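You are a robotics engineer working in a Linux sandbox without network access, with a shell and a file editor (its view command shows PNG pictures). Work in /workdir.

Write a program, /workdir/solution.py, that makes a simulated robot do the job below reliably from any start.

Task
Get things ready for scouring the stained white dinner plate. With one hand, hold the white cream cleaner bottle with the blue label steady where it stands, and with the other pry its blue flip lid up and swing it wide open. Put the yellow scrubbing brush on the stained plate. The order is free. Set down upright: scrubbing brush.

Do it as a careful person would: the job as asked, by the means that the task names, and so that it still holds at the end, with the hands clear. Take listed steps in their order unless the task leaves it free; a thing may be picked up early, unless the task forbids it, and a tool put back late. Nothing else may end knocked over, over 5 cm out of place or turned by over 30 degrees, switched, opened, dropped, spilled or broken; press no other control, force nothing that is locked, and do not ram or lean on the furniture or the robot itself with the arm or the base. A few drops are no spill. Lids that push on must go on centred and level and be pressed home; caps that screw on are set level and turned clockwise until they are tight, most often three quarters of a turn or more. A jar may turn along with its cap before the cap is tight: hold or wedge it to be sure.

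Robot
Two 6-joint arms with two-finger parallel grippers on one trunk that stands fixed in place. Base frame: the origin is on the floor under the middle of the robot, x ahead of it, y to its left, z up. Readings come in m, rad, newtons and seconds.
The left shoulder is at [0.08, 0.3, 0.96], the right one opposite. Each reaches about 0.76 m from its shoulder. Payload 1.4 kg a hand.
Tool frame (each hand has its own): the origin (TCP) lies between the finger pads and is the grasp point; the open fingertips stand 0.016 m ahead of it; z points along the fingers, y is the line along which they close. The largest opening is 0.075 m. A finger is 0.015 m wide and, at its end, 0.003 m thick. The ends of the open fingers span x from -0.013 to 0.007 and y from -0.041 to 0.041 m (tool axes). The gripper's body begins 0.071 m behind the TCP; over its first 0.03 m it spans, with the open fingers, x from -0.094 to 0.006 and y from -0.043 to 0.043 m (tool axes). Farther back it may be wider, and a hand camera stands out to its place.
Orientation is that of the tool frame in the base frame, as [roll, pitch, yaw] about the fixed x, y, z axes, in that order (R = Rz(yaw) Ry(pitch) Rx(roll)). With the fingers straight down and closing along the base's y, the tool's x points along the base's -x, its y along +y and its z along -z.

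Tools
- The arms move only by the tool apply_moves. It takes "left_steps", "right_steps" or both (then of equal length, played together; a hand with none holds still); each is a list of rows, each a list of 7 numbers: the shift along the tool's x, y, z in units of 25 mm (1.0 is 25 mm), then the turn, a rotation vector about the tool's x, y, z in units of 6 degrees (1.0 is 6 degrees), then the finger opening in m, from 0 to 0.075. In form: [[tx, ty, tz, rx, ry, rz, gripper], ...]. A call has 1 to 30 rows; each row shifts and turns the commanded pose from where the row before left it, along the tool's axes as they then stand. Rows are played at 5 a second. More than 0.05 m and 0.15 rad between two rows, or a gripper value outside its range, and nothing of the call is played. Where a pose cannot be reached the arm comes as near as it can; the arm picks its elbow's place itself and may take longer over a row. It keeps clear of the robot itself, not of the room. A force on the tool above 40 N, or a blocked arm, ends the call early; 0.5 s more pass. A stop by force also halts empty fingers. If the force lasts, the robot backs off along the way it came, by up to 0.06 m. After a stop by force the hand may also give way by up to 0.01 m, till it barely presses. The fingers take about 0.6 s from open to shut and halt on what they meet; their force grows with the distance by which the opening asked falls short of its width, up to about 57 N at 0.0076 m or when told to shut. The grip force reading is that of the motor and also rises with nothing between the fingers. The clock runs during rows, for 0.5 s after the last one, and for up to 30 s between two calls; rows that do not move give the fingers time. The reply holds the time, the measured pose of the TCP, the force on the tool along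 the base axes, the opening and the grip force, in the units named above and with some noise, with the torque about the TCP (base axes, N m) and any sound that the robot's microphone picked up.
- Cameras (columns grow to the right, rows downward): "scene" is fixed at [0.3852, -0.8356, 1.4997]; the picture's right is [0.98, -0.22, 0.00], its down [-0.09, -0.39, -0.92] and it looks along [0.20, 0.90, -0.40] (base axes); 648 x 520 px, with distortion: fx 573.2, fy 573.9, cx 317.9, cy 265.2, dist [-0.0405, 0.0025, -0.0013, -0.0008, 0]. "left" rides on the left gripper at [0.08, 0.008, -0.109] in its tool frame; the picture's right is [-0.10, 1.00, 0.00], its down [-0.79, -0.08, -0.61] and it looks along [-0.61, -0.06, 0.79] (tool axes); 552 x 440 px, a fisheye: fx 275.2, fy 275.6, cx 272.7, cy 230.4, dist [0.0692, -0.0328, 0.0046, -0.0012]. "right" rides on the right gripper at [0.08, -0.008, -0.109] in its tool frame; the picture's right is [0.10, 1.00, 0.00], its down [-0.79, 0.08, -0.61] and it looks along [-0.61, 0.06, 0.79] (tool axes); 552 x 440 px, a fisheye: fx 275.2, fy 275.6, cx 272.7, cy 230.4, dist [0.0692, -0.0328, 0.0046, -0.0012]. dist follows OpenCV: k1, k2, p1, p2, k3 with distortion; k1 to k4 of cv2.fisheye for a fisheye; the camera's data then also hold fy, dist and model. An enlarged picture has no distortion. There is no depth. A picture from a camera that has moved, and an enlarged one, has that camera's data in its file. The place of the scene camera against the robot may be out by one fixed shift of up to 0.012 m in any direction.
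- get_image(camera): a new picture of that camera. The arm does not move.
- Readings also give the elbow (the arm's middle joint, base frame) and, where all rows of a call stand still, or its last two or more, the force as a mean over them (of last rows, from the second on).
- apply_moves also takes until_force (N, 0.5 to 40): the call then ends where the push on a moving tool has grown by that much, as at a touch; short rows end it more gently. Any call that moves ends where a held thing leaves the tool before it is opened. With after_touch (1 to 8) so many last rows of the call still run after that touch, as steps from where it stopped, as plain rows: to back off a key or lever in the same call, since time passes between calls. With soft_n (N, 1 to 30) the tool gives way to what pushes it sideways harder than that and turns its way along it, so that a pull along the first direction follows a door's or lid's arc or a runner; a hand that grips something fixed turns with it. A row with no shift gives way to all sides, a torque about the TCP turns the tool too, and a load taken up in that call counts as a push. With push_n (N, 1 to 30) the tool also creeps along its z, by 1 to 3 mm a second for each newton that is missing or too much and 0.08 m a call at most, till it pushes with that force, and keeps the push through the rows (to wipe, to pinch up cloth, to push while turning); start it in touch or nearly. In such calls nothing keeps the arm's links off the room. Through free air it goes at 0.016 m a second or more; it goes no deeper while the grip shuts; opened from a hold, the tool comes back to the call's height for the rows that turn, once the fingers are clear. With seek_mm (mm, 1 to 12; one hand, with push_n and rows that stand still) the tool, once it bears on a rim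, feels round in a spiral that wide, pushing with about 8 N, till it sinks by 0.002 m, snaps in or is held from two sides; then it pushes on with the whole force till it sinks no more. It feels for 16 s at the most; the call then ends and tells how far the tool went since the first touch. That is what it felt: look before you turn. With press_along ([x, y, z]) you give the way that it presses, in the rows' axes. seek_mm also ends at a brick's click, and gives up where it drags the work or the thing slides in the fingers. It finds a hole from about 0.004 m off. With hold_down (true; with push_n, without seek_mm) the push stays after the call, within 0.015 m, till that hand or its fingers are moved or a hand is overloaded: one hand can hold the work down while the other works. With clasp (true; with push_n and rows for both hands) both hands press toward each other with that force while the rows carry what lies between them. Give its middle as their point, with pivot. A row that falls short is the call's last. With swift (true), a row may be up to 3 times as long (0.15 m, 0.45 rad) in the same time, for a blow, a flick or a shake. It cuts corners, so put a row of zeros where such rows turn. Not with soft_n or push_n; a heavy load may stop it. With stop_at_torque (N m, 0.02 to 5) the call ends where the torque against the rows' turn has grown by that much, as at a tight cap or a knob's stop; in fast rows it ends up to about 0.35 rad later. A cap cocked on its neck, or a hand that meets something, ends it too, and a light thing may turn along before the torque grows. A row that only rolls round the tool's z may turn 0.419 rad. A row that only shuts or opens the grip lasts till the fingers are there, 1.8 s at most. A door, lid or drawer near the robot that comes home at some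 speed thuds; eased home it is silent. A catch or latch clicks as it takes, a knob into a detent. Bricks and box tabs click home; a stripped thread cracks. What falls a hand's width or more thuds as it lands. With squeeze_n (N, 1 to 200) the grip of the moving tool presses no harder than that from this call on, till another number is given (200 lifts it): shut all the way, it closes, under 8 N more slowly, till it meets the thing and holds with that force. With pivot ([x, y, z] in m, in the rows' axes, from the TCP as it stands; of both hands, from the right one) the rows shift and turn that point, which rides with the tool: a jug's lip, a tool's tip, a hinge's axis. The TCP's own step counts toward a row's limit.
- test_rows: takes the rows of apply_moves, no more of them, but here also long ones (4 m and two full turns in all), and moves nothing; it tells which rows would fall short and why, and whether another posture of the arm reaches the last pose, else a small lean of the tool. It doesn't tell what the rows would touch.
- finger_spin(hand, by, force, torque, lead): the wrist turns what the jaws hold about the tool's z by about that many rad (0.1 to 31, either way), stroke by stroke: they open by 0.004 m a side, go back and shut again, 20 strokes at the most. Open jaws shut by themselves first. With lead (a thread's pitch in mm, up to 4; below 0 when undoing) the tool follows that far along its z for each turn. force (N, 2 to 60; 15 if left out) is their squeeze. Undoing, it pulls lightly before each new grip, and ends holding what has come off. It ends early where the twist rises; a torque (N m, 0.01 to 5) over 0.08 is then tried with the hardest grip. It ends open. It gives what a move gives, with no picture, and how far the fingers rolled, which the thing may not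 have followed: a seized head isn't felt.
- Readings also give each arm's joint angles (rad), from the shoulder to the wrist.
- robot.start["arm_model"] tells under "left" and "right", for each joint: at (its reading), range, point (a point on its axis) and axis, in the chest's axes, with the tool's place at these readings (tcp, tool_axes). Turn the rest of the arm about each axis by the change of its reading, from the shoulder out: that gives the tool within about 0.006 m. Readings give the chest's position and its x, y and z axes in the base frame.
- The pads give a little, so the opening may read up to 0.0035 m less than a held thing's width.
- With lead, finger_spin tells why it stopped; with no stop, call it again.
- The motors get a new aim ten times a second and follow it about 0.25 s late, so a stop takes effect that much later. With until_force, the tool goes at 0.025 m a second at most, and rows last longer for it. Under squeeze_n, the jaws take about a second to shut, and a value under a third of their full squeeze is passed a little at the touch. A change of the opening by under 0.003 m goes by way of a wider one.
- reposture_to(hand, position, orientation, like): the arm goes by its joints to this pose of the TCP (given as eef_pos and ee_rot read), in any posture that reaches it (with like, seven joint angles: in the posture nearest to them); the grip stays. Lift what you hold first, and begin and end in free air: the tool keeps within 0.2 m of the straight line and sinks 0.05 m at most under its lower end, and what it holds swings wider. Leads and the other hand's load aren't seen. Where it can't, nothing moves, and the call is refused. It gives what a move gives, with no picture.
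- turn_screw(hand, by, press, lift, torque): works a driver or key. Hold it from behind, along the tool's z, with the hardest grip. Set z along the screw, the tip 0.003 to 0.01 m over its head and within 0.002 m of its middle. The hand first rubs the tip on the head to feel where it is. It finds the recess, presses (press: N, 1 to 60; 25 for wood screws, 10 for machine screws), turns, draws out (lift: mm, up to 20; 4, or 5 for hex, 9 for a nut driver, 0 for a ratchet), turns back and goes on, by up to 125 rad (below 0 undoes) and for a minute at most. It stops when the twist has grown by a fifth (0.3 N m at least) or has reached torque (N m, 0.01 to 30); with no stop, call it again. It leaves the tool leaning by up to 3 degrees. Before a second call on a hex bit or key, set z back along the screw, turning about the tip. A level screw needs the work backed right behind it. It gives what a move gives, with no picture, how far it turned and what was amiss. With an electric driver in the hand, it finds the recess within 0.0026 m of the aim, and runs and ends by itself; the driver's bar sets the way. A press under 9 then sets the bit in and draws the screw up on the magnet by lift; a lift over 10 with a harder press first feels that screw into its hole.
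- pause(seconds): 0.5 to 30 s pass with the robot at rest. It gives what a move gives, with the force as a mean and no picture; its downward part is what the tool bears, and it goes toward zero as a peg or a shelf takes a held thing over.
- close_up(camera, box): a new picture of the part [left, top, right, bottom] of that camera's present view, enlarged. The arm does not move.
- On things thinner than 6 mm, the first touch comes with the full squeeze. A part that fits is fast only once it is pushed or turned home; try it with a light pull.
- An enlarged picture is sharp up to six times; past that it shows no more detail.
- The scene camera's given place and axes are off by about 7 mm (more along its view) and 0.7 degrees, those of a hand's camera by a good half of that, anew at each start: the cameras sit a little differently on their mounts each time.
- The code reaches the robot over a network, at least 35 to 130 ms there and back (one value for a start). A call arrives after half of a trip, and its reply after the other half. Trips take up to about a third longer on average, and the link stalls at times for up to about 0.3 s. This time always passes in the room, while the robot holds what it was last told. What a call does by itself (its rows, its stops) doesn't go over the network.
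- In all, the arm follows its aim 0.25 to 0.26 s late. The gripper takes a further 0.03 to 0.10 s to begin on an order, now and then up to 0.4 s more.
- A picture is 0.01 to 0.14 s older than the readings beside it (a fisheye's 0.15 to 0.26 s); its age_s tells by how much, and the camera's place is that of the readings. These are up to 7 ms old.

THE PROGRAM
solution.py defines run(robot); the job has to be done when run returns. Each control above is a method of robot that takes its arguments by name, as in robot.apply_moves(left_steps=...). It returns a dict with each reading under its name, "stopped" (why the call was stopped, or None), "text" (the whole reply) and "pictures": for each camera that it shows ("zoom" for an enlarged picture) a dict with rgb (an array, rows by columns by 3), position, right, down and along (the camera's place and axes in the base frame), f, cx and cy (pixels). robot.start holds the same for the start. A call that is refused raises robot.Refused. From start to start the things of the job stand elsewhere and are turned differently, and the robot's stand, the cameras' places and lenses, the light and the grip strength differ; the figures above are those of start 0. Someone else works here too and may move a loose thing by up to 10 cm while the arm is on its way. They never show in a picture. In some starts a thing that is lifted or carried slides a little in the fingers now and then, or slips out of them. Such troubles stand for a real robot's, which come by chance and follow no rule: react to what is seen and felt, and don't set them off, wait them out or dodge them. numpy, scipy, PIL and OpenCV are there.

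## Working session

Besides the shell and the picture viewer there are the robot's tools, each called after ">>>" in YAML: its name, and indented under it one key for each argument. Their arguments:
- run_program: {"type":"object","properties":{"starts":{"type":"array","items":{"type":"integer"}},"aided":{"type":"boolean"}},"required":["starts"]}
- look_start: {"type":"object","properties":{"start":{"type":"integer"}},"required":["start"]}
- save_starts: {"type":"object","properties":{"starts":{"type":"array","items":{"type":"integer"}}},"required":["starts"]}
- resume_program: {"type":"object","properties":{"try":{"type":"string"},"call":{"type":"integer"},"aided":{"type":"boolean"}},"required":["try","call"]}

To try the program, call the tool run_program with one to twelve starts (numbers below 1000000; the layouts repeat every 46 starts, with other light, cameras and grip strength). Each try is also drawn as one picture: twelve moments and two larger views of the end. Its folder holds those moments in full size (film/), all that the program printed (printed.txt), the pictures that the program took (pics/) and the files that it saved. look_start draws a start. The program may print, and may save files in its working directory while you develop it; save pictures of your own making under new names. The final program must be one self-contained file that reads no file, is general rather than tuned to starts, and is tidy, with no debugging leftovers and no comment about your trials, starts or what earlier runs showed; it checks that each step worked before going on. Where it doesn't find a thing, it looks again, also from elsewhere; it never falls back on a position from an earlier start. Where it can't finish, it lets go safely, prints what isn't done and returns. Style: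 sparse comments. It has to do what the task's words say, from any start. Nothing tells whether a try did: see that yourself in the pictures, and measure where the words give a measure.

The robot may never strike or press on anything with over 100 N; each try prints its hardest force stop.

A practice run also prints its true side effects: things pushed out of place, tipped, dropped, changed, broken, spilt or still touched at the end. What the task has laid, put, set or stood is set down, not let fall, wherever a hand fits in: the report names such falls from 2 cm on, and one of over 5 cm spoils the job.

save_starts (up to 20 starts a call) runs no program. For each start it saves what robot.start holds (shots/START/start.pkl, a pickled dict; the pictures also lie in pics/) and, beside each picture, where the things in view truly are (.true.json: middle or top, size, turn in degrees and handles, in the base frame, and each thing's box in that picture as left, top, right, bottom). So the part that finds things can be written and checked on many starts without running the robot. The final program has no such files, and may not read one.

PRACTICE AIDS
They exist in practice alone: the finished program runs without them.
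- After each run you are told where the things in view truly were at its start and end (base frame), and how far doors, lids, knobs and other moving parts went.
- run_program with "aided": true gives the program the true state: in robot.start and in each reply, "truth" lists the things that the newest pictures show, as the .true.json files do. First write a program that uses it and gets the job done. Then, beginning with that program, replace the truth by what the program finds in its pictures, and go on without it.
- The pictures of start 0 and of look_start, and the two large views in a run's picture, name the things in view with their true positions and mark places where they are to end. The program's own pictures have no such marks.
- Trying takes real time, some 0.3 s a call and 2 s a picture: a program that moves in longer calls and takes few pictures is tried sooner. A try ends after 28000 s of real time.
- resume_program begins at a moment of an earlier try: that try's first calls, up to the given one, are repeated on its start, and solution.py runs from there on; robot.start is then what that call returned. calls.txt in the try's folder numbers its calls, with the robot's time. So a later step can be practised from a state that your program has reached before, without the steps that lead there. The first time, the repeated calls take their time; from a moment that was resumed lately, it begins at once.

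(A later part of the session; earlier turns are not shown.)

View /workdir/dev/sheet0.png

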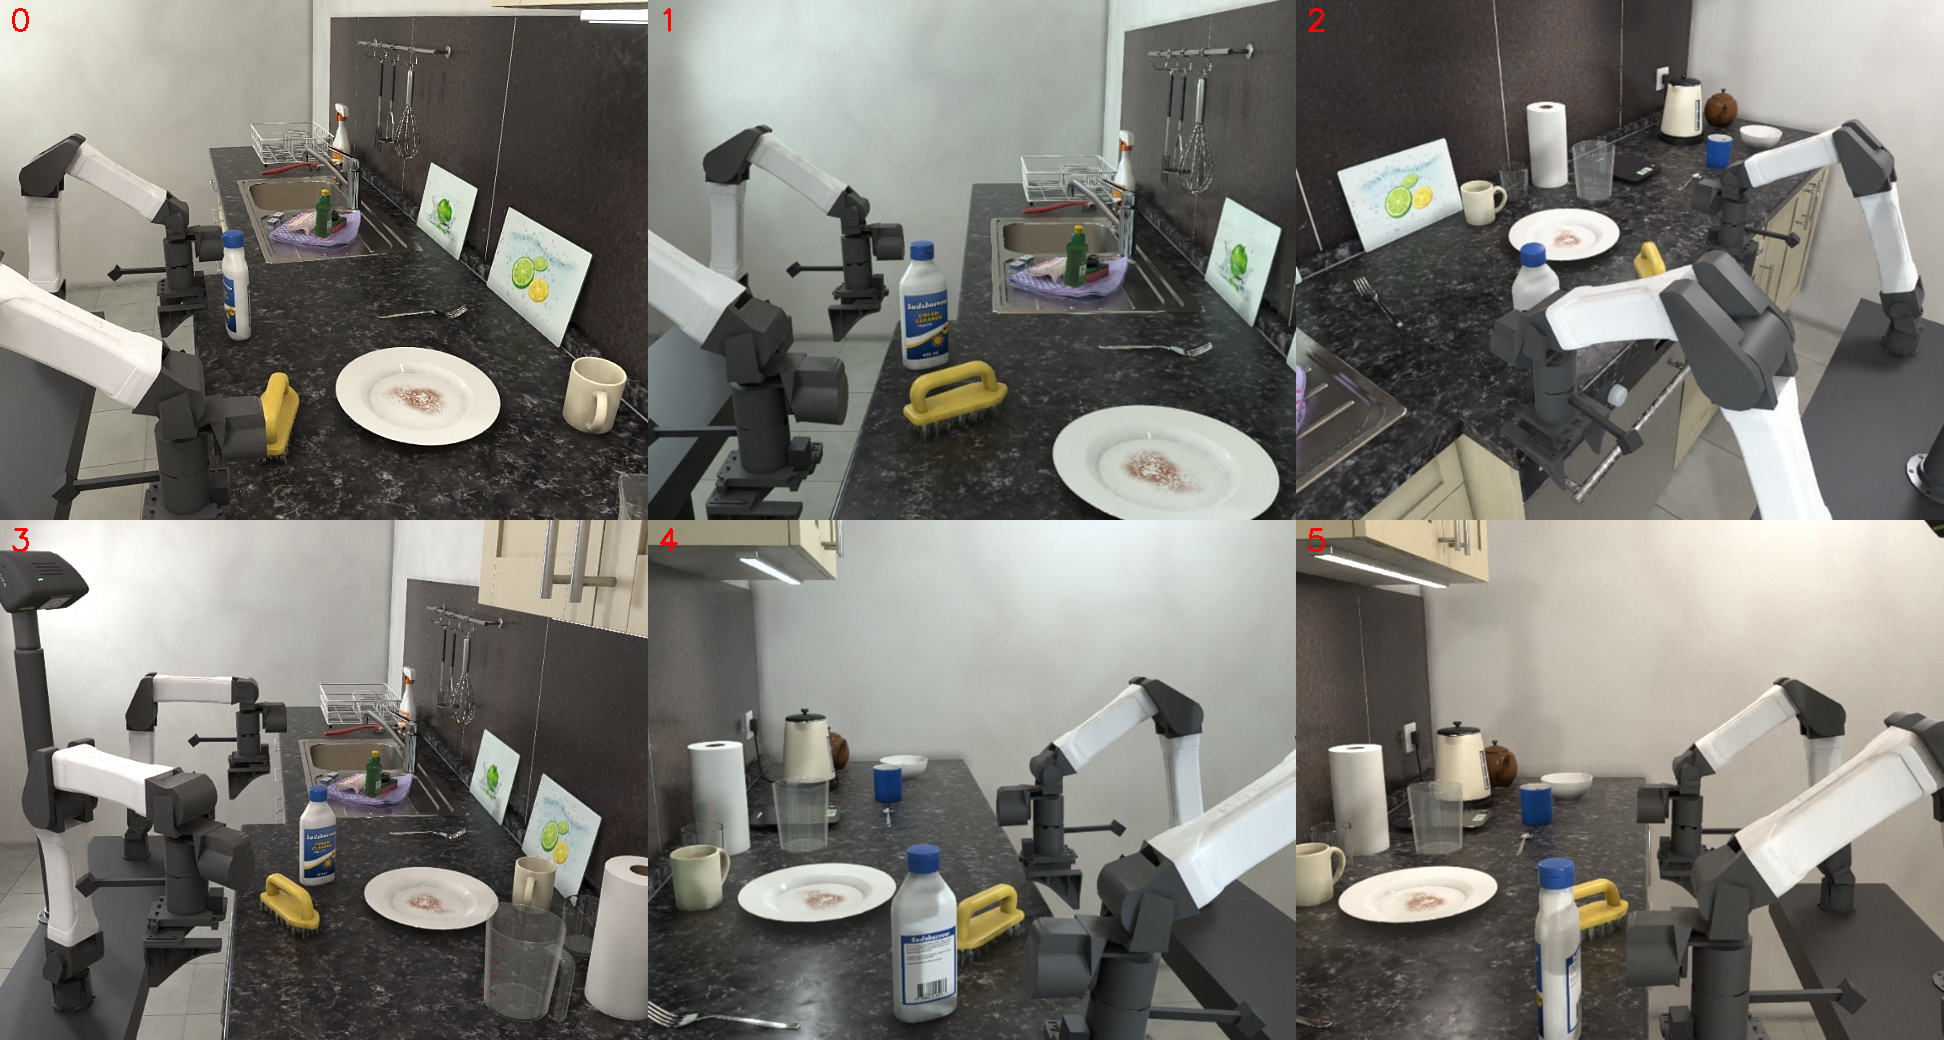

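View /workdir/dev/sheet1.png

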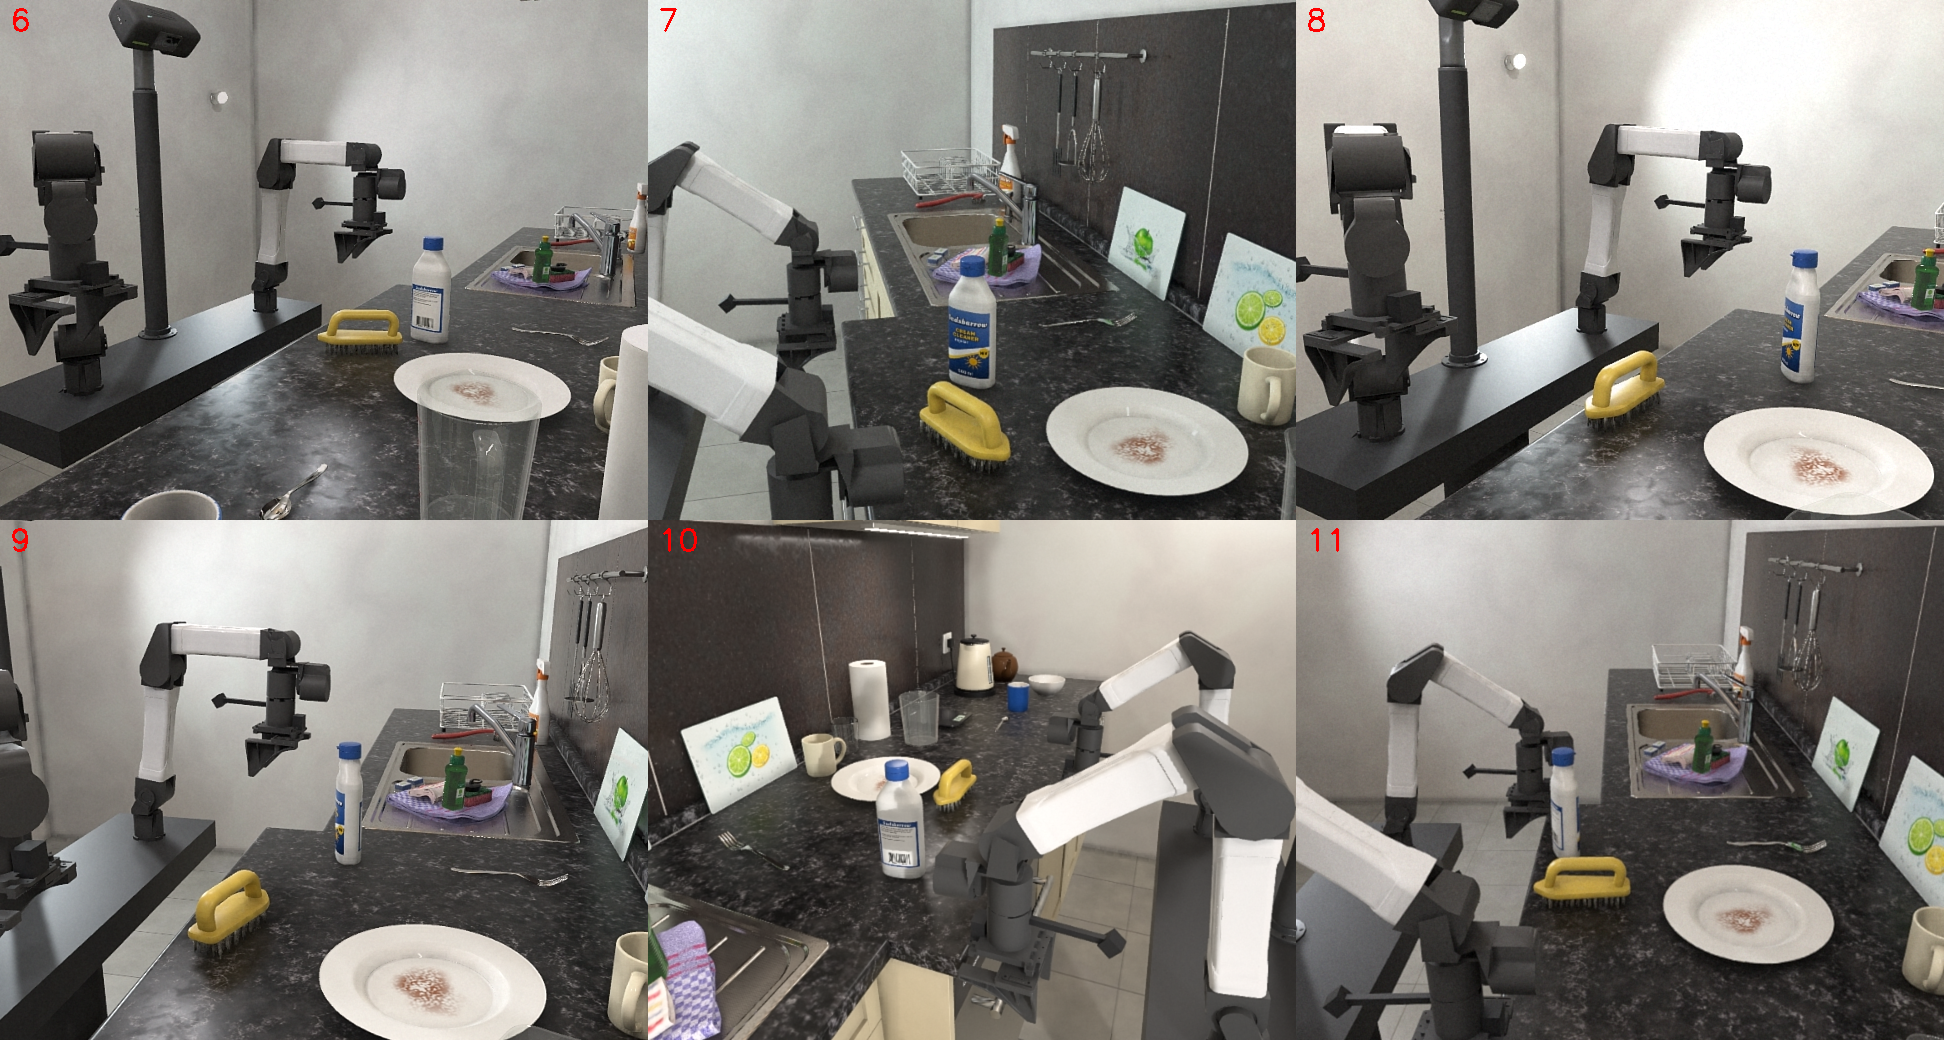

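View /workdir/dev/sheet2.png

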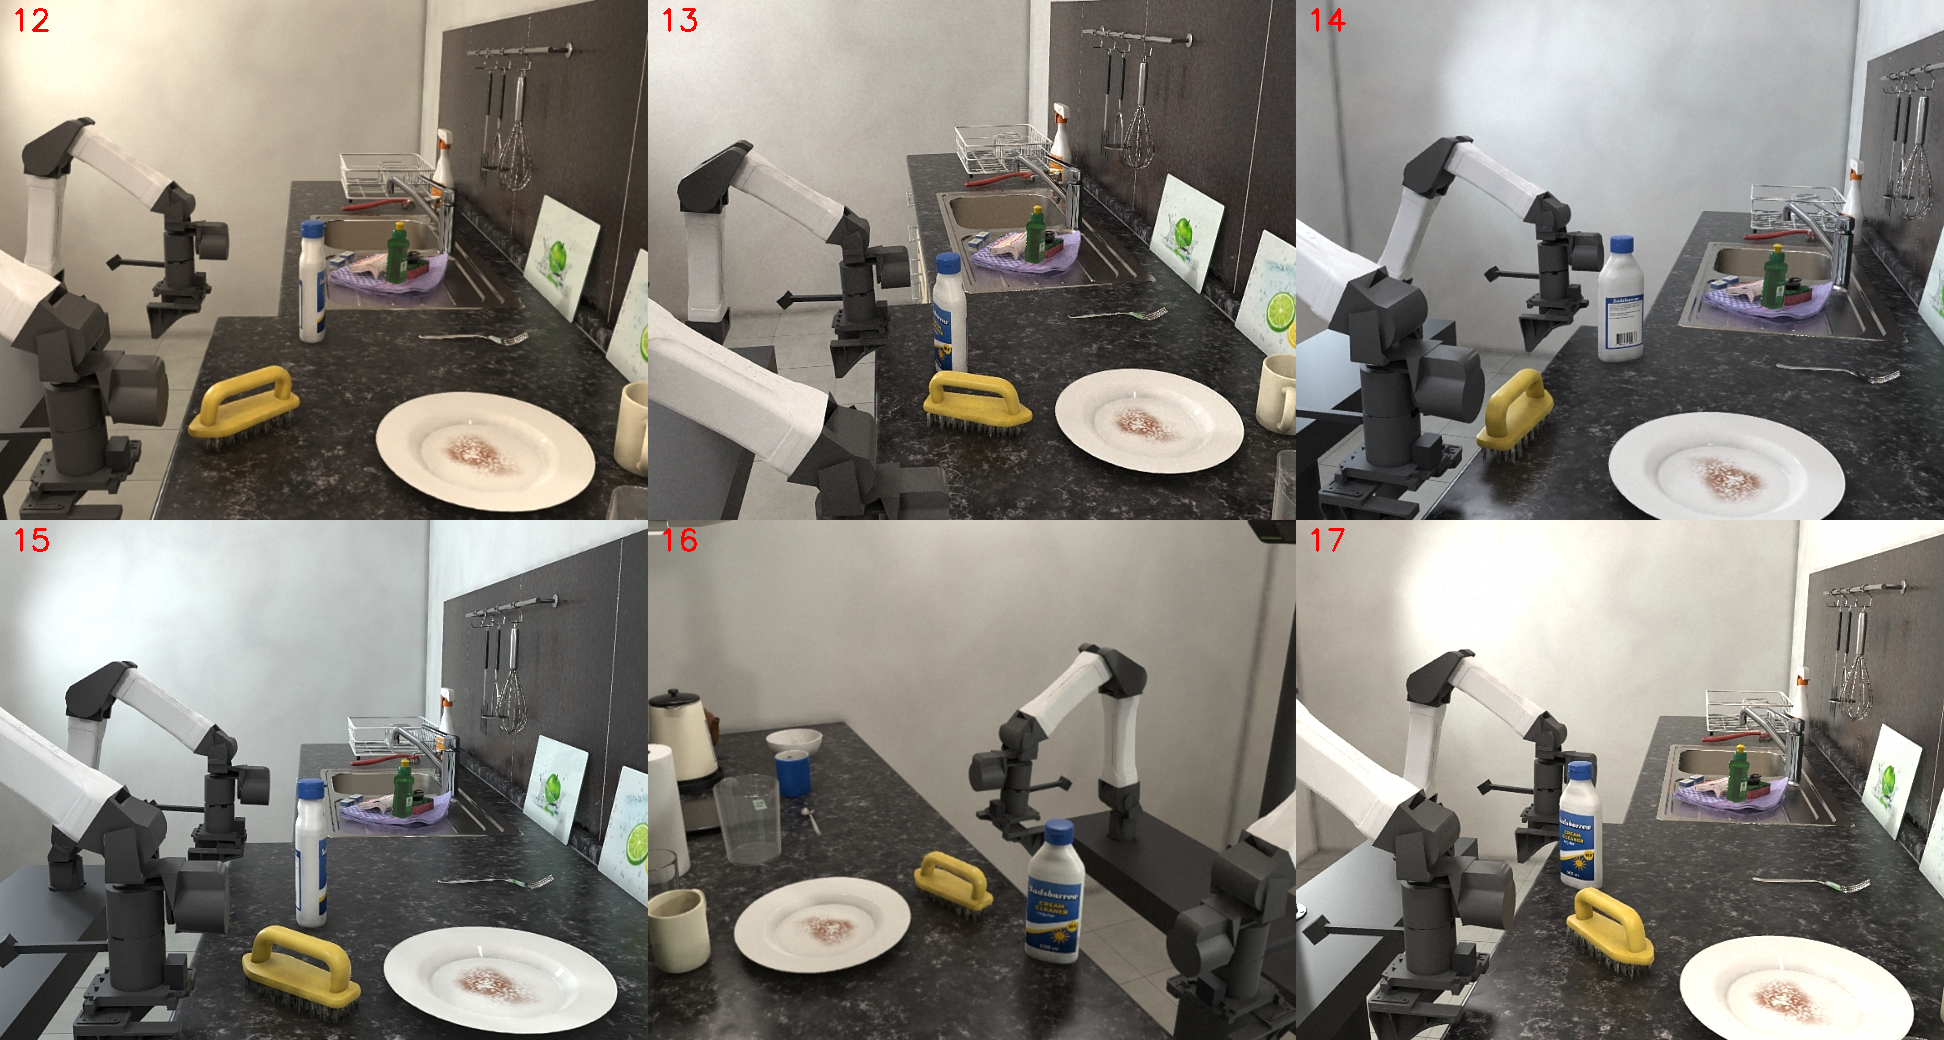

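View /workdir/dev/sheet3.png

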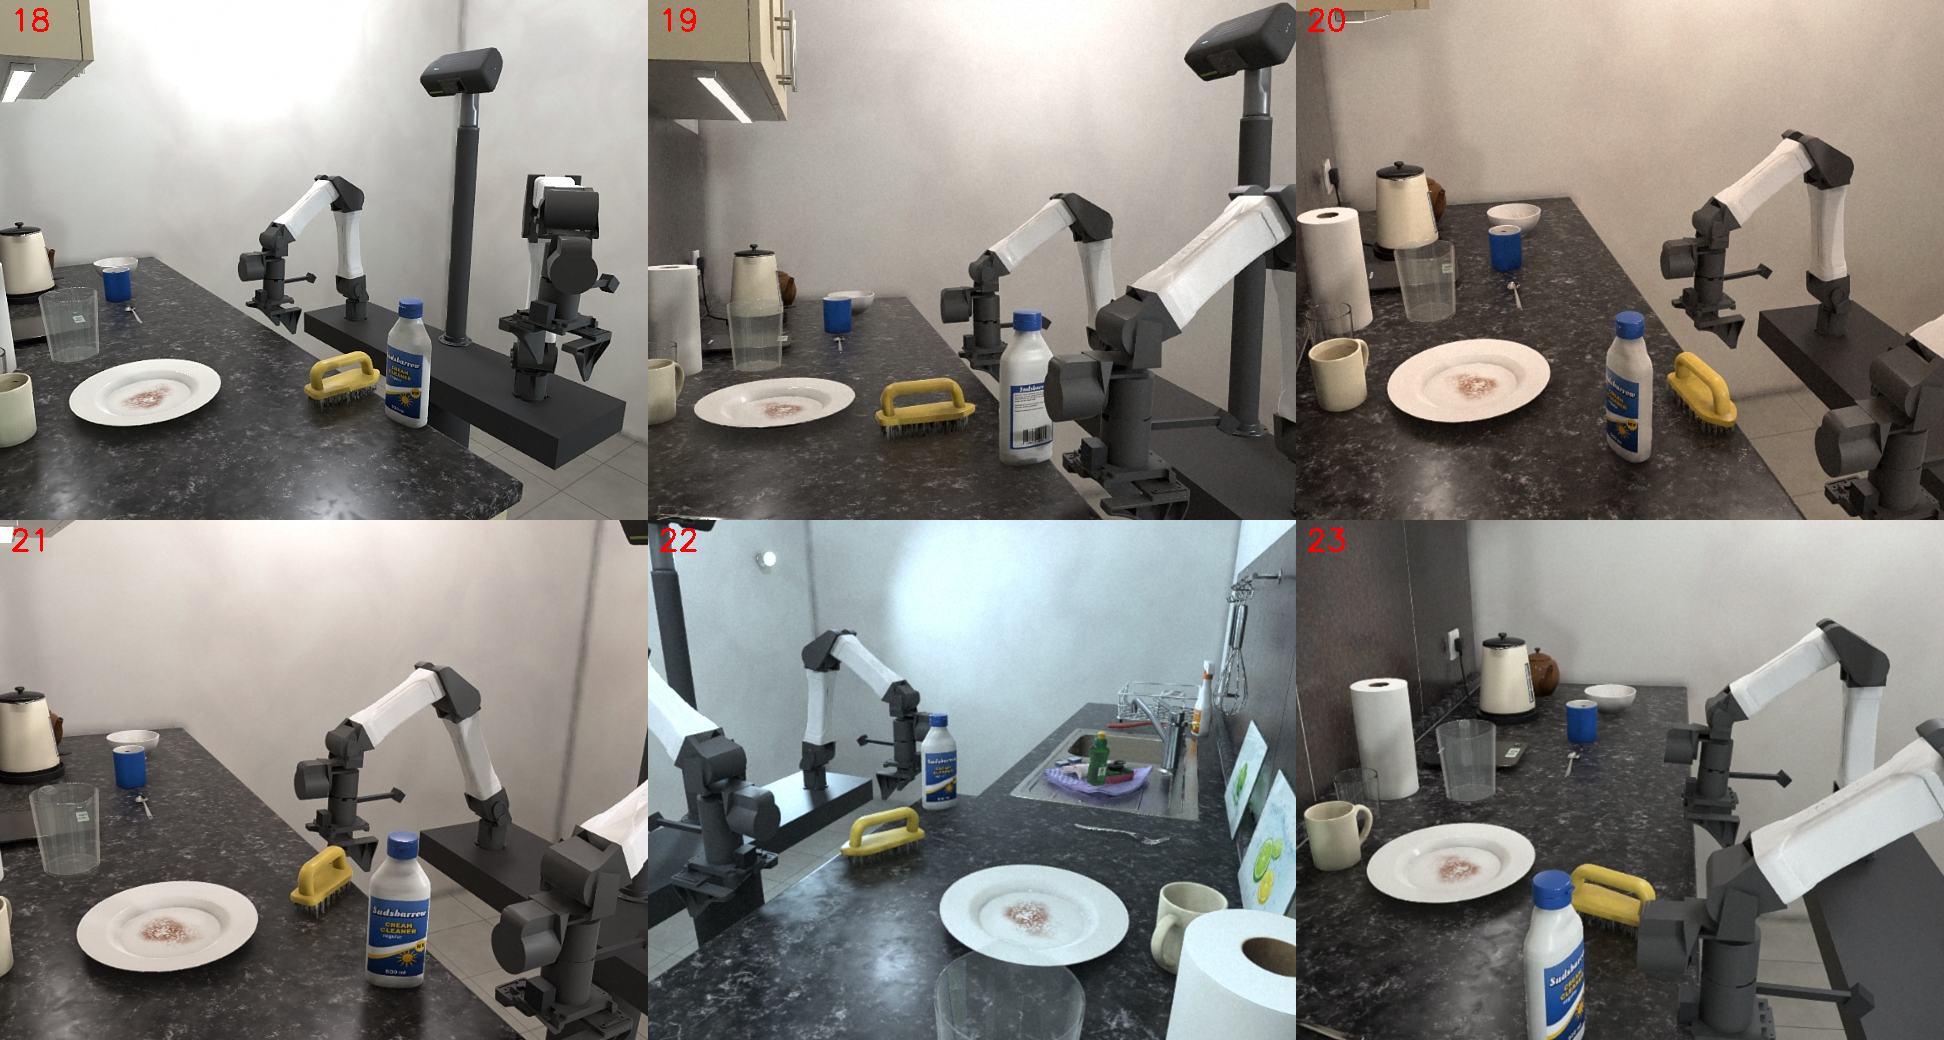

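```bash
cd /workdir; cat > solution.py <<'E'
import numpy as np, cv2
def run(robot):
    T={t['name']:t for t in robot.start['truth']} if isinstance(robot.start['truth'],list) else robot.start['truth']
    print(robot.start['truth'])
    print([a for a in dir(robot)])
    import json
    p=robot.start['pictures']['scene']
    def proj(X):
        d=np.array(X)-p['position']; z=d@p['along']
        return p['cx']+p['f']*(d@p['right'])/z, p['cy']+p['f']*(d@p['down'])/z
    u,v=proj(T['cream cleaner flip lid']['centre'])
    r=robot.close_up(camera='scene',box=[int(u-40),int(v-25),int(u+40),int(v+39)])
    print({k:(x if k!='rgb' else x.shape) for k,x in r['pictures']['zoom'].items()})
    print(r['text'])
    u,v=proj(T['cream cleaner']['centre'])
    r=robot.close_up(camera='scene',box=[int(u-110),int(v-90),int(u+110),int(v+90)])
    u,v=proj(T['scrubbing brush']['centre'])
    r=robot.close_up(camera='scene',box=[int(u-70),int(v-56),int(u+70),int(v+56)])
E
```

```text
(no output)
```

>>> run_program:
  starts: [5,21,15,4]
  aided: true

```text
start 5: the program crashed; ended at 0 s after 2 calls; force stops 0; side effects: none; picture: runs/005_start5/film.png
truly, at the start (base frame, m): cream cleaner middle [0.522, 0.207, 1.003], turned 86.0 degrees; cream cleaner flip lid middle [0.522, 0.207, 1.11], turned to -0.0 degrees (shut 0.0, open 150.0); scrubbing brush middle [0.514, -0.081, 0.942], turned -138.0 degrees; dinner plate middle [0.82, -0.194, 0.912], turned -90.0 degrees; dishwasher power button middle [0.445, 0.28, 0.771], slid to -0.0 (shut 0.0, open 0.002); dishwasher program dial middle [0.436, 0.22, 0.777], turned to 0.0 degrees (shut 0.0, open 240.0); dishwasher start button middle [0.445, -0.06, 0.771], slid to -0.0 (shut 0.0, open 0.002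); middle cupboard drawer middle [0.656, -0.386, 0.771], slid to 0.0 (shut 0.0, open 0.473)
truly, at the end (base frame, m): cream cleaner middle [0.522, 0.207, 1.003], turned 86.0 degrees; cream cleaner flip lid middle [0.522, 0.207, 1.11], turned to -0.0 degrees (shut 0.0, open 150.0); scrubbing brush middle [0.514, -0.081, 0.942], turned -138.0 degrees; dinner plate middle [0.82, -0.194, 0.912], turned -90.0 degrees; dishwasher power button middle [0.445, 0.28, 0.771], slid to -0.0 (shut 0.0, open 0.002); dishwasher program dial middle [0.436, 0.22, 0.777], turned to 0.0 degrees (shut 0.0, open 240.0); dishwasher start button middle [0.445, -0.06, 0.771], slid to -0.0 (shut 0.0, open 0.002); middle cupboard drawer middle [0.656, -0.386, 0.771], slid to 0.0 (shut 0.0, open 0.473)
truly, parts that move: cream cleaner flip lid turns from 0 (shut) to 150 (open) degrees: -0 at the start, -0 to -0 on the way, -0 at the end; dishwasher power button slides from 0 (shut) to 2 (open) mm: -0 at the start, -0 to -0 on the way, -0 at the end; dishwasher program dial turns from 0 (shut) to 240 (open) degrees: 0 at the start, 0 to 0 on the way, 0 at the end; dishwasher start button slides from 0 (shut) to 2 (open) mm: -0 at the start, -0 to -0 on the way, -0 at the end; middle cupboard drawer slides from 0 (shut) to 473 (open) mm: 0 at the start, 0 to 0 on the way, 0 at the end
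[0.0, 150.0]}, {'name': 'scrubbing brush', 'centre': [0.514, -0.081, 0.942], 'size': [0.163, 0.063, 0.084], 'yaw': -138.0, 'tilt': 0, 'foot_top_z': [0.9, 0.984], 'handles': [[0.521, -0.074, 0.975]]}, {'name': 'dinner plate', 'centre': [0.82, -0.194, 0.912], 'size': [0.27, 0.266, 0.025], 'yaw': -90.0, 'tilt': 0, 'foot_top_z': [0.9, 0.925]}, {'name': 'dishwasher power button', 'centre': [0.445, 0.28, 0.771], 'handles': [[0.443, 0.28, 0.771]], 'moves': 'slides', 'axis': [1.0, 0.0, 0.0], 'now': -0.0, 'shut_open': [0.0, 0.002]}, {'name': 'dishwasher program dial', 'centre': [0.436, 0.22, 0.777], 'handles': [[0.433, 0.22, 0.777]], 'moves': 'turns', 'axis': [1.0, 0.0, 0.0], 'pivot': [0.447, 0.22, 0.777], 'now': 0.0, 'shut_open': [0.0, 240.0]}, {'name': 'dishwasher start button', 'centre': [0.445, -0.06, 0.771], 'handles': [[0.443, -0.06, 0.771]], 'moves': 'slides', 'axis': [1.0, 0.0, 0.0], 'now': -0.0, 'shut_open': [0.0, 0.002]}, {'name': 'middle cupboard drawer', 'centre': [0.656, -0.386, 0.771], 'handles': [[0.412, -0.386, 0.788]], 'moves': 'slides', 'axis': [-1.0, 0.0, 0.0], 'now': 0.0, 'shut_open': [0.0, 0.473]}]
['Refused', '__class__', '__delattr__', '__dict__', '__dir__', '__doc__', '__eq__', '__firstlineno__', '__format__', '__ge__', '__getattr__', '__getattribute__', '__getstate__', '__gt__', '__hash__', '__init__', '__init_subclass__', '__le__', '__lt__', '__module__', '__ne__', '__new__', '__reduce__', '__reduce_ex__', '__repr__', '__setattr__', '__sizeof__', '__static_attributes__', '__str__', '__subclasshook__', '__weakref__', '_answer', '_n', 'start']
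{'position': array([0.435 , 0.9012, 1.3583]), 'right': array([-0.9988, -0.0486,  0.    ]), 'down': array([-0.01  ,  0.2061, -0.9785]), 'along': array([ 0.0476, -0.9773, -0.2064]), 'f': 5462.4, 'cx': 727.5, 'cy': -530.7, 'age_s': 0.094, 'rgb': (520, 648, 3)}
8.08 times; it has an f, cx and cy of its own
Traceback (most recent call last):
  File "solution.py", line 16, in run
    r=robot.close_up(camera='scene',box=[int(u-110),int(v-90),int(u+110),int(v+90)])
Refused: 537 is not a number from 0 to 520

start 21: the program ran to its end; ended at 0 s after 3 calls; force stops 0; side effects: none; picture: runs/005_start21/film.png
truly, at the start (base frame, m): cream cleaner middle [0.559, 0.11, 1.003], turned 151.0 degrees; cream cleaner flip lid middle [0.559, 0.11, 1.11], turned to -0.0 degrees (shut 0.0, open 150.0); scrubbing brush middle [0.547, -0.146, 0.942], turned -144.0 degrees; dinner plate middle [0.818, -0.125, 0.912], turned 92.0 degrees; dishwasher start button middle [0.495, -0.21, 0.771], slid to -0.0 (shut 0.0, open 0.002); dishwasher power button middle [0.495, 0.13, 0.771], slid to -0.0 (shut 0.0, open 0.002); dishwasher program dial middle [0.486, 0.07, 0.777], turned to 0.0 degrees (shut 0.0, open 240.0); middle cupboard drawer middle [0.706, -0.536, 0.771], slid to 0.0 (shut 0.0, open 0.473)
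truly, at the end (base frame, m): cream cleaner middle [0.559, 0.11, 1.003], turned 151.0 degrees; cream cleaner flip lid middle [0.559, 0.11, 1.11], turned to -0.0 degrees (shut 0.0, open 150.0); scrubbing brush middle [0.547, -0.146, 0.942], turned -144.0 degrees; dinner plate middle [0.818, -0.125, 0.912], turned 92.0 degrees; dishwasher start button middle [0.495, -0.21, 0.771], slid to -0.0 (shut 0.0, open 0.002); dishwasher power button middle [0.495, 0.13, 0.771], slid to -0.0 (shut 0.0, open 0.002); dishwasher program dial middle [0.486, 0.07, 0.777], turned to 0.0 degrees (shut 0.0, open 240.0); middle cupboard drawer middle [0.706, -0.536, 0.771], slid to 0.0 (shut 0.0, open 0.473)
truly, parts that move: cream cleaner flip lid turns from 0 (shut) to 150 (open) degrees: -0 at the start, -0 to -0 on the way, -0 at the end; dishwasher start button slides from 0 (shut) to 2 (open) mm: -0 at the start, -0 to -0 on the way, -0 at the end; dishwasher power button slides from 0 (shut) to 2 (open) mm: -0 at the start, -0 to -0 on the way, -0 at the end; dishwasher program dial turns from 0 (shut) to 240 (open) degrees: 0 at the start, 0 to 0 on the way, 0 at the end; middle cupboard drawer slides from 0 (shut) to 473 (open) mm: 0 at the start, 0 to 0 on the way, 0 at the end
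[{'name': 'cream cleaner', 'centre': [0.559, 0.11, 1.003], 'size': [0.08, 0.046, 0.205], 'yaw': 151.0, 'tilt': 0, 'foot_top_z': [0.9, 1.105]}, {'name': 'cream cleaner flip lid', 'centre': [0.559, 0.11, 1.11], 'handles': [[0.57, 0.129, 1.107]], 'moves': 'turns', 'axis': [0.88, -0.48, 0.0], 'pivot': [0.549, 0.092, 1.107], 'now': -0.0, 'shut_open': [0.0, 150.0]}, {'name': 'scrubbing brush', 'centre': [0.547, -0.146, 0.942], 'size': [0.163, 0.063, 0.084], 'yaw': -144.0, 'tilt': 0, 'foot_top_z': [0.9, 0.984], 'handles': [[0.554, -0.14, 0.975]]}, {'name': 'dinner plate', 'centre': [0.818, -0.125, 0.912], 'size': [0.27, 0.266, 0.025], 'yaw': 92.0, 'tilt': 0, 'foot_top_z': [0.9, 0.925]}, {'name': 'dishwasher start button', 'centre': [0.495, -0.21, 0.771], 'handles': [[0.493, -0.21, 0.771]], 'moves': 'slides', 'axis': [1.0, 0.0, 0.0], 'now': -0.0, 'shut_open': [0.0, 0.002]}, {'name': 'dishwasher power button', 'centre': [0.495, 0.13, 0.771], 'handles': [[0.493, 0.13, 0.771]], 'moves': 'slides', 'axis': [1.0, 0.0, 0.0], 'now': -0.0, 'shut_open': [0.0, 0.002]}, {'name': 'dishwasher program dial', 'centre': [0.486, 0.07, 0.777], 'handles': [[0.483, 0.07, 0.777]], 'moves': 'turns', 'axis': [1.0, 0.0, 0.0], 'pivot': [0.497, 0.07, 0.777], 'now': 0.0, 'shut_open': [0.0, 240.0]}, {'name': 'middle cupboard drawer', 'centre': [0.706, -0.536, 0.771], 'handles': [[0.462, -0.536, 0.788]], 'moves': 'slides', 'axis': [-1.0, 0.0, 0.0], 'now': 0.0, 'shut_open': [0.0, 0.473]}]
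['Refused', '__class__', '__delattr__', '__dict__', '__dir__', '__doc__', '__eq__', '__firstlineno__', '__format__', '__ge__', '__getattr__', '__getattribute__', '__getstate__', '__gt__', '__hash__', '__init__', '__init_subclass__', '__le__', '__lt__', '__module__', '__ne__', '__new__', '__reduce__', '__reduce_ex__', '__repr__', '__setattr__', '__sizeof__', '__static_attributes__', '__str__', '__subclasshook__', '__weakref__', '_answer', '_n', 'start']
{'position': array([0.9768, 0.7728, 1.4484]), 'right': array([-0.9105,  0.4134,  0.    ]), 'down': array([ 0.13  ,  0.2862, -0.9493]), 'along': array([-0.3925, -0.8644, -0.3144]), 'f': 5275.6, 'cx': -339.6, 'cy': -279.5, 'age_s': 0.078, 'rgb': (520, 648, 3)}
8.06 times; it has an f, cx and cy of its own

start 15: the program ran to its end; ended at 0 s after 3 calls; force stops 0; side effects: none; picture: runs/005_start15/film.png
truly, at the start (base frame, m): cream cleaner middle [0.531, 0.028, 1.003], turned 90.0 degrees; cream cleaner flip lid middle [0.531, 0.028, 1.11], turned to -0.0 degrees (shut 0.0, open 150.0); scrubbing brush middle [0.512, -0.216, 0.942], turned 141.0 degrees; dinner plate middle [0.752, -0.2, 0.912], turned -90.0 degrees; dishwasher power button middle [0.395, 0.23, 0.771], slid to -0.0 (shut 0.0, open 0.002); dishwasher program dial middle [0.386, 0.17, 0.777], turned to 0.0 degrees (shut 0.0, open 240.0); dishwasher start button middle [0.395, -0.11, 0.771], slid to -0.0 (shut 0.0, open 0.002); middle cupboard drawer middle [0.606, -0.436, 0.771], slid to 0.0 (shut 0.0, open 0.473)
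truly, at the end (base frame, m): cream cleaner middle [0.531, 0.028, 1.003], turned 90.0 degrees; cream cleaner flip lid middle [0.531, 0.028, 1.11], turned to -0.0 degrees (shut 0.0, open 150.0); scrubbing brush middle [0.512, -0.216, 0.942], turned 141.0 degrees; dinner plate middle [0.752, -0.2, 0.912], turned -90.0 degrees; dishwasher power button middle [0.395, 0.23, 0.771], slid to -0.0 (shut 0.0, open 0.002); dishwasher program dial middle [0.386, 0.17, 0.777], turned to 0.0 degrees (shut 0.0, open 240.0); dishwasher start button middle [0.395, -0.11, 0.771], slid to -0.0 (shut 0.0, open 0.002); middle cupboard drawer middle [0.606, -0.436, 0.771], slid to 0.0 (shut 0.0, open 0.473)
truly, parts that move: cream cleaner flip lid turns from 0 (shut) to 150 (open) degrees: -0 at the start, -0 to -0 on the way, -0 at the end; dishwasher power button slides from 0 (shut) to 2 (open) mm: -0 at the start, -0 to -0 on the way, -0 at the end; dishwasher program dial turns from 0 (shut) to 240 (open) degrees: 0 at the start, 0 to 0 on the way, 0 at the end; dishwasher start button slides from 0 (shut) to 2 (open) mm: -0 at the start, -0 to -0 on the way, -0 at the end; middle cupboard drawer slides from 0 (shut) to 473 (open) mm: 0 at the start, 0 to 0 on the way, 0 at the end
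[{'name': 'cream cleaner', 'centre': [0.531, 0.028, 1.003], 'size': [0.08, 0.046, 0.205], 'yaw': 90.0, 'tilt': 0, 'foot_top_z': [0.9, 1.105]}, {'name': 'cream cleaner flip lid', 'centre': [0.531, 0.028, 1.11], 'handles': [[0.553, 0.028, 1.107]], 'moves': 'turns', 'axis': [-0.01, -1.0, 0.0], 'pivot': [0.511, 0.028, 1.107], 'now': -0.0, 'shut_open': [0.0, 150.0]}, {'name': 'scrubbing brush', 'centre': [0.512, -0.216, 0.942], 'size': [0.163, 0.063, 0.084], 'yaw': 141.0, 'tilt': 0, 'foot_top_z': [0.9, 0.984], 'handles': [[0.519, -0.222, 0.975]]}, {'name': 'dinner plate', 'centre': [0.752, -0.2, 0.912], 'size': [0.27, 0.266, 0.025], 'yaw': -90.0, 'tilt': 0, 'foot_top_z': [0.9, 0.925]}, {'name': 'dishwasher power button', 'centre': [0.395, 0.23, 0.771], 'handles': [[0.393, 0.23, 0.771]], 'moves': 'slides', 'axis': [1.0, 0.0, 0.0], 'now': -0.0, 'shut_open': [0.0, 0.002]}, {'name': 'dishwasher program dial', 'centre': [0.386, 0.17, 0.777], 'handles': [[0.383, 0.17, 0.777]], 'moves': 'turns', 'axis': [1.0, 0.0, 0.0], 'pivot': [0.397, 0.17, 0.777], 'now': 0.0, 'shut_open': [0.0, 240.0]}, {'name': 'dishwasher start button', 'centre': [0.395, -0.11, 0.771], 'handles': [[0.393, -0.11, 0.771]], 'moves': 'slides', 'axis': [1.0, 0.0, 0.0], 'now': -0.0, 'shut_open': [0.0, 0.002]}, {'name': 'middle cupboard drawer', 'centre': [0.606, -0.436, 0.771], 'handles': [[0.362, -0.436, 0.788]], 'moves': 'slides', 'axis': [-1.0, 0.0, 0.0], 'now': 0.0, 'shut_open': [0.0, 0.473]}]
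['Refused', '__class__', '__delattr__', '__dict__', '__dir__', '__doc__', '__eq__', '__firstlineno__', '__format__', '__ge__', '__getattr__', '__getattribute__', '__getstate__', '__gt__', '__hash__', '__init__', '__init_subclass__', '__le__', '__lt__', '__module__', '__ne__', '__new__', '__reduce__', '__reduce_ex__', '__repr__', '__setattr__', '__sizeof__', '__static_attributes__', '__str__', '__subclasshook__', '__weakref__', '_answer', '_n', 'start']
{'position': array([ 0.5298, -0.9346,  1.3128]), 'right': array([1.    , 0.0032, 0.    ]), 'down': array([ 6.000e-04, -1.994e-01, -9.799e-01]), 'along': array([-0.0031,  0.9799, -0.1994]), 'f': 5473.9, 'cx': 307.0, 'cy': 172.2, 'age_s': 0.025, 'rgb': (520, 648, 3)}
8.09 times; it has an f, cx and cy of its own

start 4: the program crashed; ended at 0 s after 2 calls; force stops 0; side effects: none; picture: runs/005_start4/film.png
truly, at the start (base frame, m): cream cleaner middle [0.602, 0.1, 1.003], turned 18.0 degrees; cream cleaner flip lid middle [0.602, 0.1, 1.11], turned to -0.0 degrees (shut 0.0, open 150.0); scrubbing brush middle [0.507, -0.074, 0.942], turned 43.0 degrees; dinner plate middle [0.77, -0.271, 0.912], turned -90.0 degrees; dishwasher start button middle [0.395, -0.31, 0.771], slid to -0.0 (shut 0.0, open 0.002); dishwasher power button middle [0.395, 0.03, 0.771], slid to -0.0 (shut 0.0, open 0.002); dishwasher program dial middle [0.386, -0.03, 0.777], turned to 0.0 degrees (shut 0.0, open 240.0); dishwasher tablet middle [0.629, 0.603, 0.903], turned -126.0 degrees; washing-up liquid bottle middle [0.754, 0.444, 0.966], turned -135.0 degrees; striped dishcloth middle [0.714, 0.534, 0.922], its own corners [[0.71, 0.453, 0.913], [0.708, 0.455, 0.91], [0.713, 0.452, 0.924], [0.712, 0.452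, 0.918]], 27% lying open; checked tea towel middle [0.749, 0.504, 0.903], its own corners [[0.77, 0.353, 0.899], [0.769, 0.355, 0.896], [0.771, 0.35, 0.926], [0.771, 0.348, 0.921]], 27% lying open; bottle cap middle [0.756, 0.444, 1.019], turned -135.0 degrees; pull nozzle middle [0.756, 0.444, 1.037], slid to -0.0 (shut 0.0, open 0.004); dishwasher tablet middle [0.655, 0.654, 0.904], turned -126.0 degrees; scouring sponge middle [0.792, 0.5, 0.922]; sink plug middle [0.792, 0.5, 0.948], turned -133.0 degrees
truly, at the end (base frame, m): cream cleaner middle [0.602, 0.1, 1.003], turned 18.0 degrees; cream cleaner flip lid middle [0.602, 0.1, 1.11], turned to -0.0 degrees (shut 0.0, open 150.0); scrubbing brush middle [0.507, -0.074, 0.942], turned 43.0 degrees; dinner plate middle [0.77, -0.271, 0.912], turned -90.0 degrees; dishwasher start button middle [0.395, -0.31, 0.771], slid to -0.0 (shut 0.0, open 0.002); dishwasher power button middle [0.395, 0.03, 0.771], slid to -0.0 (shut 0.0, open 0.002); dishwasher program dial middle [0.386, -0.03, 0.777], turned to 0.0 degrees (shut 0.0, open 240.0); dishwasher tablet middle [0.629, 0.603, 0.903], turned -126.0 degrees; washing-up liquid bottle middle [0.754, 0.444, 0.966], turned -135.0 degrees; striped dishcloth middle [0.714, 0.534, 0.922], its own corners [[0.71, 0.453, 0.913], [0.708, 0.455, 0.91], [0.713, 0.452, 0.924], [0.712, 0.452, 0.918]], 27% lying open; checked tea towel middle [0.749, 0.504, 0.903], its own corners [[0.77, 0.353, 0.899], [0.769, 0.355, 0.896], [0.771, 0.35, 0.926], [0.771, 0.348, 0.921]], 27% lying open; bottle cap middle [0.756, 0.444, 1.019], turned -135.0 degrees; pull nozzle middle [0.756, 0.444, 1.037], slid to -0.0 (shut 0.0, open 0.004); dishwasher tablet middle [0.655, 0.654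, 0.904], turned -126.0 degrees; scouring sponge middle [0.792, 0.5, 0.922]; sink plug middle [0.792, 0.5, 0.948], turned -133.0 degrees
truly, parts that move: cream cleaner flip lid turns from 0 (shut) to 150 (open) degrees: -0 at the start, -0 to -0 on the way, -0 at the end; dishwasher start button slides from 0 (shut) to 2 (open) mm: -0 at the start, -0 to -0 on the way, -0 at the end; dishwasher power button slides from 0 (shut) to 2 (open) mm: -0 at the start, -0 to -0 on the way, -0 at the end; dishwasher program dial turns from 0 (shut) to 240 (open) degrees: 0 at the start, 0 to 0 on the way, 0 at the end; pull nozzle slides from 0 (shut) to 4 (open) mm: -0 at the start, -0 to -0 on the way, -0 at the end
0.918]], 'lies_open': 0.27}, {'name': 'checked tea towel', 'centre': [0.749, 0.504, 0.903], 'corners': [[0.886, 0.533, 0.948], [0.736, 0.668, 0.905], [0.6, 0.472, 0.906], [0.771, 0.348, 0.921]], 'top_z': 0.951, 'own_corners': [[0.77, 0.353, 0.899], [0.769, 0.355, 0.896], [0.771, 0.35, 0.926], [0.771, 0.348, 0.921]], 'lies_open': 0.27}, {'name': 'bottle cap', 'centre': [0.756, 0.444, 1.019], 'size': [0.032, 0.03, 0.019], 'yaw': -135.0, 'tilt': 2, 'foot_top_z': [1.009, 1.03]}, {'name': 'pull nozzle', 'centre': [0.756, 0.444, 1.037], 'handles': [[0.756, 0.444, 1.036]], 'moves': 'slides', 'axis': [0.04, 0.0, 1.0], 'now': -0.0, 'shut_open': [0.0, 0.004]}, {'name': 'dishwasher tablet', 'centre': [0.655, 0.654, 0.904], 'size': [0.04, 0.03, 0.02], 'yaw': -126.0, 'tilt': 3, 'foot_top_z': [0.893, 0.915]}, {'name': 'scouring sponge', 'centre': [0.792, 0.5, 0.922], 'corners': [[0.84, 0.509, 0.911], [0.798, 0.548, 0.921], [0.744, 0.492, 0.934], [0.786, 0.452, 0.924]], 'top_z': 0.937}, {'name': 'sink plug', 'centre': [0.792, 0.5, 0.948], 'size': [0.044, 0.044, 0.022], 'yaw':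 -133.0, 'tilt': 1, 'foot_top_z': [0.936, 0.959]}]
['Refused', '__class__', '__delattr__', '__dict__', '__dir__', '__doc__', '__eq__', '__firstlineno__', '__format__', '__ge__', '__getattr__', '__getattribute__', '__getstate__', '__gt__', '__hash__', '__init__', '__init_subclass__', '__le__', '__lt__', '__module__', '__ne__', '__new__', '__reduce__', '__reduce_ex__', '__repr__', '__setattr__', '__sizeof__', '__static_attributes__', '__str__', '__subclasshook__', '__weakref__', '_answer', '_n', 'start']
{'position': array([0.6318, 0.8569, 1.3835]), 'right': array([-0.995 ,  0.0996,  0.    ]), 'down': array([ 0.0221,  0.221 , -0.975 ]), 'along': array([-0.0971, -0.9702, -0.2221]), 'f': 5468.1, 'cx': 639.1, 'cy': -466.6, 'age_s': 0.104, 'rgb': (520, 648, 3)}
8.08 times; it has an f, cx and cy of its own
Traceback (most recent call last):
  File "solution.py", line 16, in run
    r=robot.close_up(camera='scene',box=[int(u-110),int(v-90),int(u+110),int(v+90)])
Refused: 522 is not a number from 0 to 520
```

```bash
cd /workdir; ls runs/005_start21 runs/005_start21/pics; cat > dev/mont.py <<'E'
import sys,cv2,numpy as np
# usage: mont.py out cols scale files...
out,cols,sc=sys.argv[1],int(sys.argv[2]),float(sys.argv[3]); fs=sys.argv[4:]
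ims=[cv2.imread(f) for f in fs]
H=max(i.shape[0] for i in ims);W=max(i.shape[1] for i in ims)
g=[]
for f,i in zip(fs,ims):
    c=np.zeros((H,W,3),np.uint8);c[:i.shape[0],:i.shape[1]]=i
    c=cv2.resize(c,None,fx=sc,fy=sc,interpolation=cv2.INTER_AREA if sc<1 else cv2.INTER_CUBIC)
    p=f.split('/');cv2.putText(c,(p[-3] if len(p)>2 else '')+'/'+p[-1][:-4],(3,12),0,0.45,(0,255,0),1);g.append(c)
while len(g)%cols:g.append(np.zeros_like(g[0]))
cv2.imwrite(out,np.vstack([np.hstack(g[i:i+cols]) for i in range(0,len(g),cols)]))
E
python3 dev/mont.py dev/m.png 3 1 runs/005_start{5,21,15,4}/pics/001*.png runs/005_start15/pics/00{2,3}*.png
```

```text
runs/005_start21:
calls.txt
film
film.png
pics
printed.txt
solution.py

runs/005_start21/pics:
000_left.json
000_left.png
000_right.json
000_right.png
000_scene.json
000_scene.png
001_zoom.json
001_zoom.png
002_zoom.json
002_zoom.png
003_zoom.json
003_zoom.png
```

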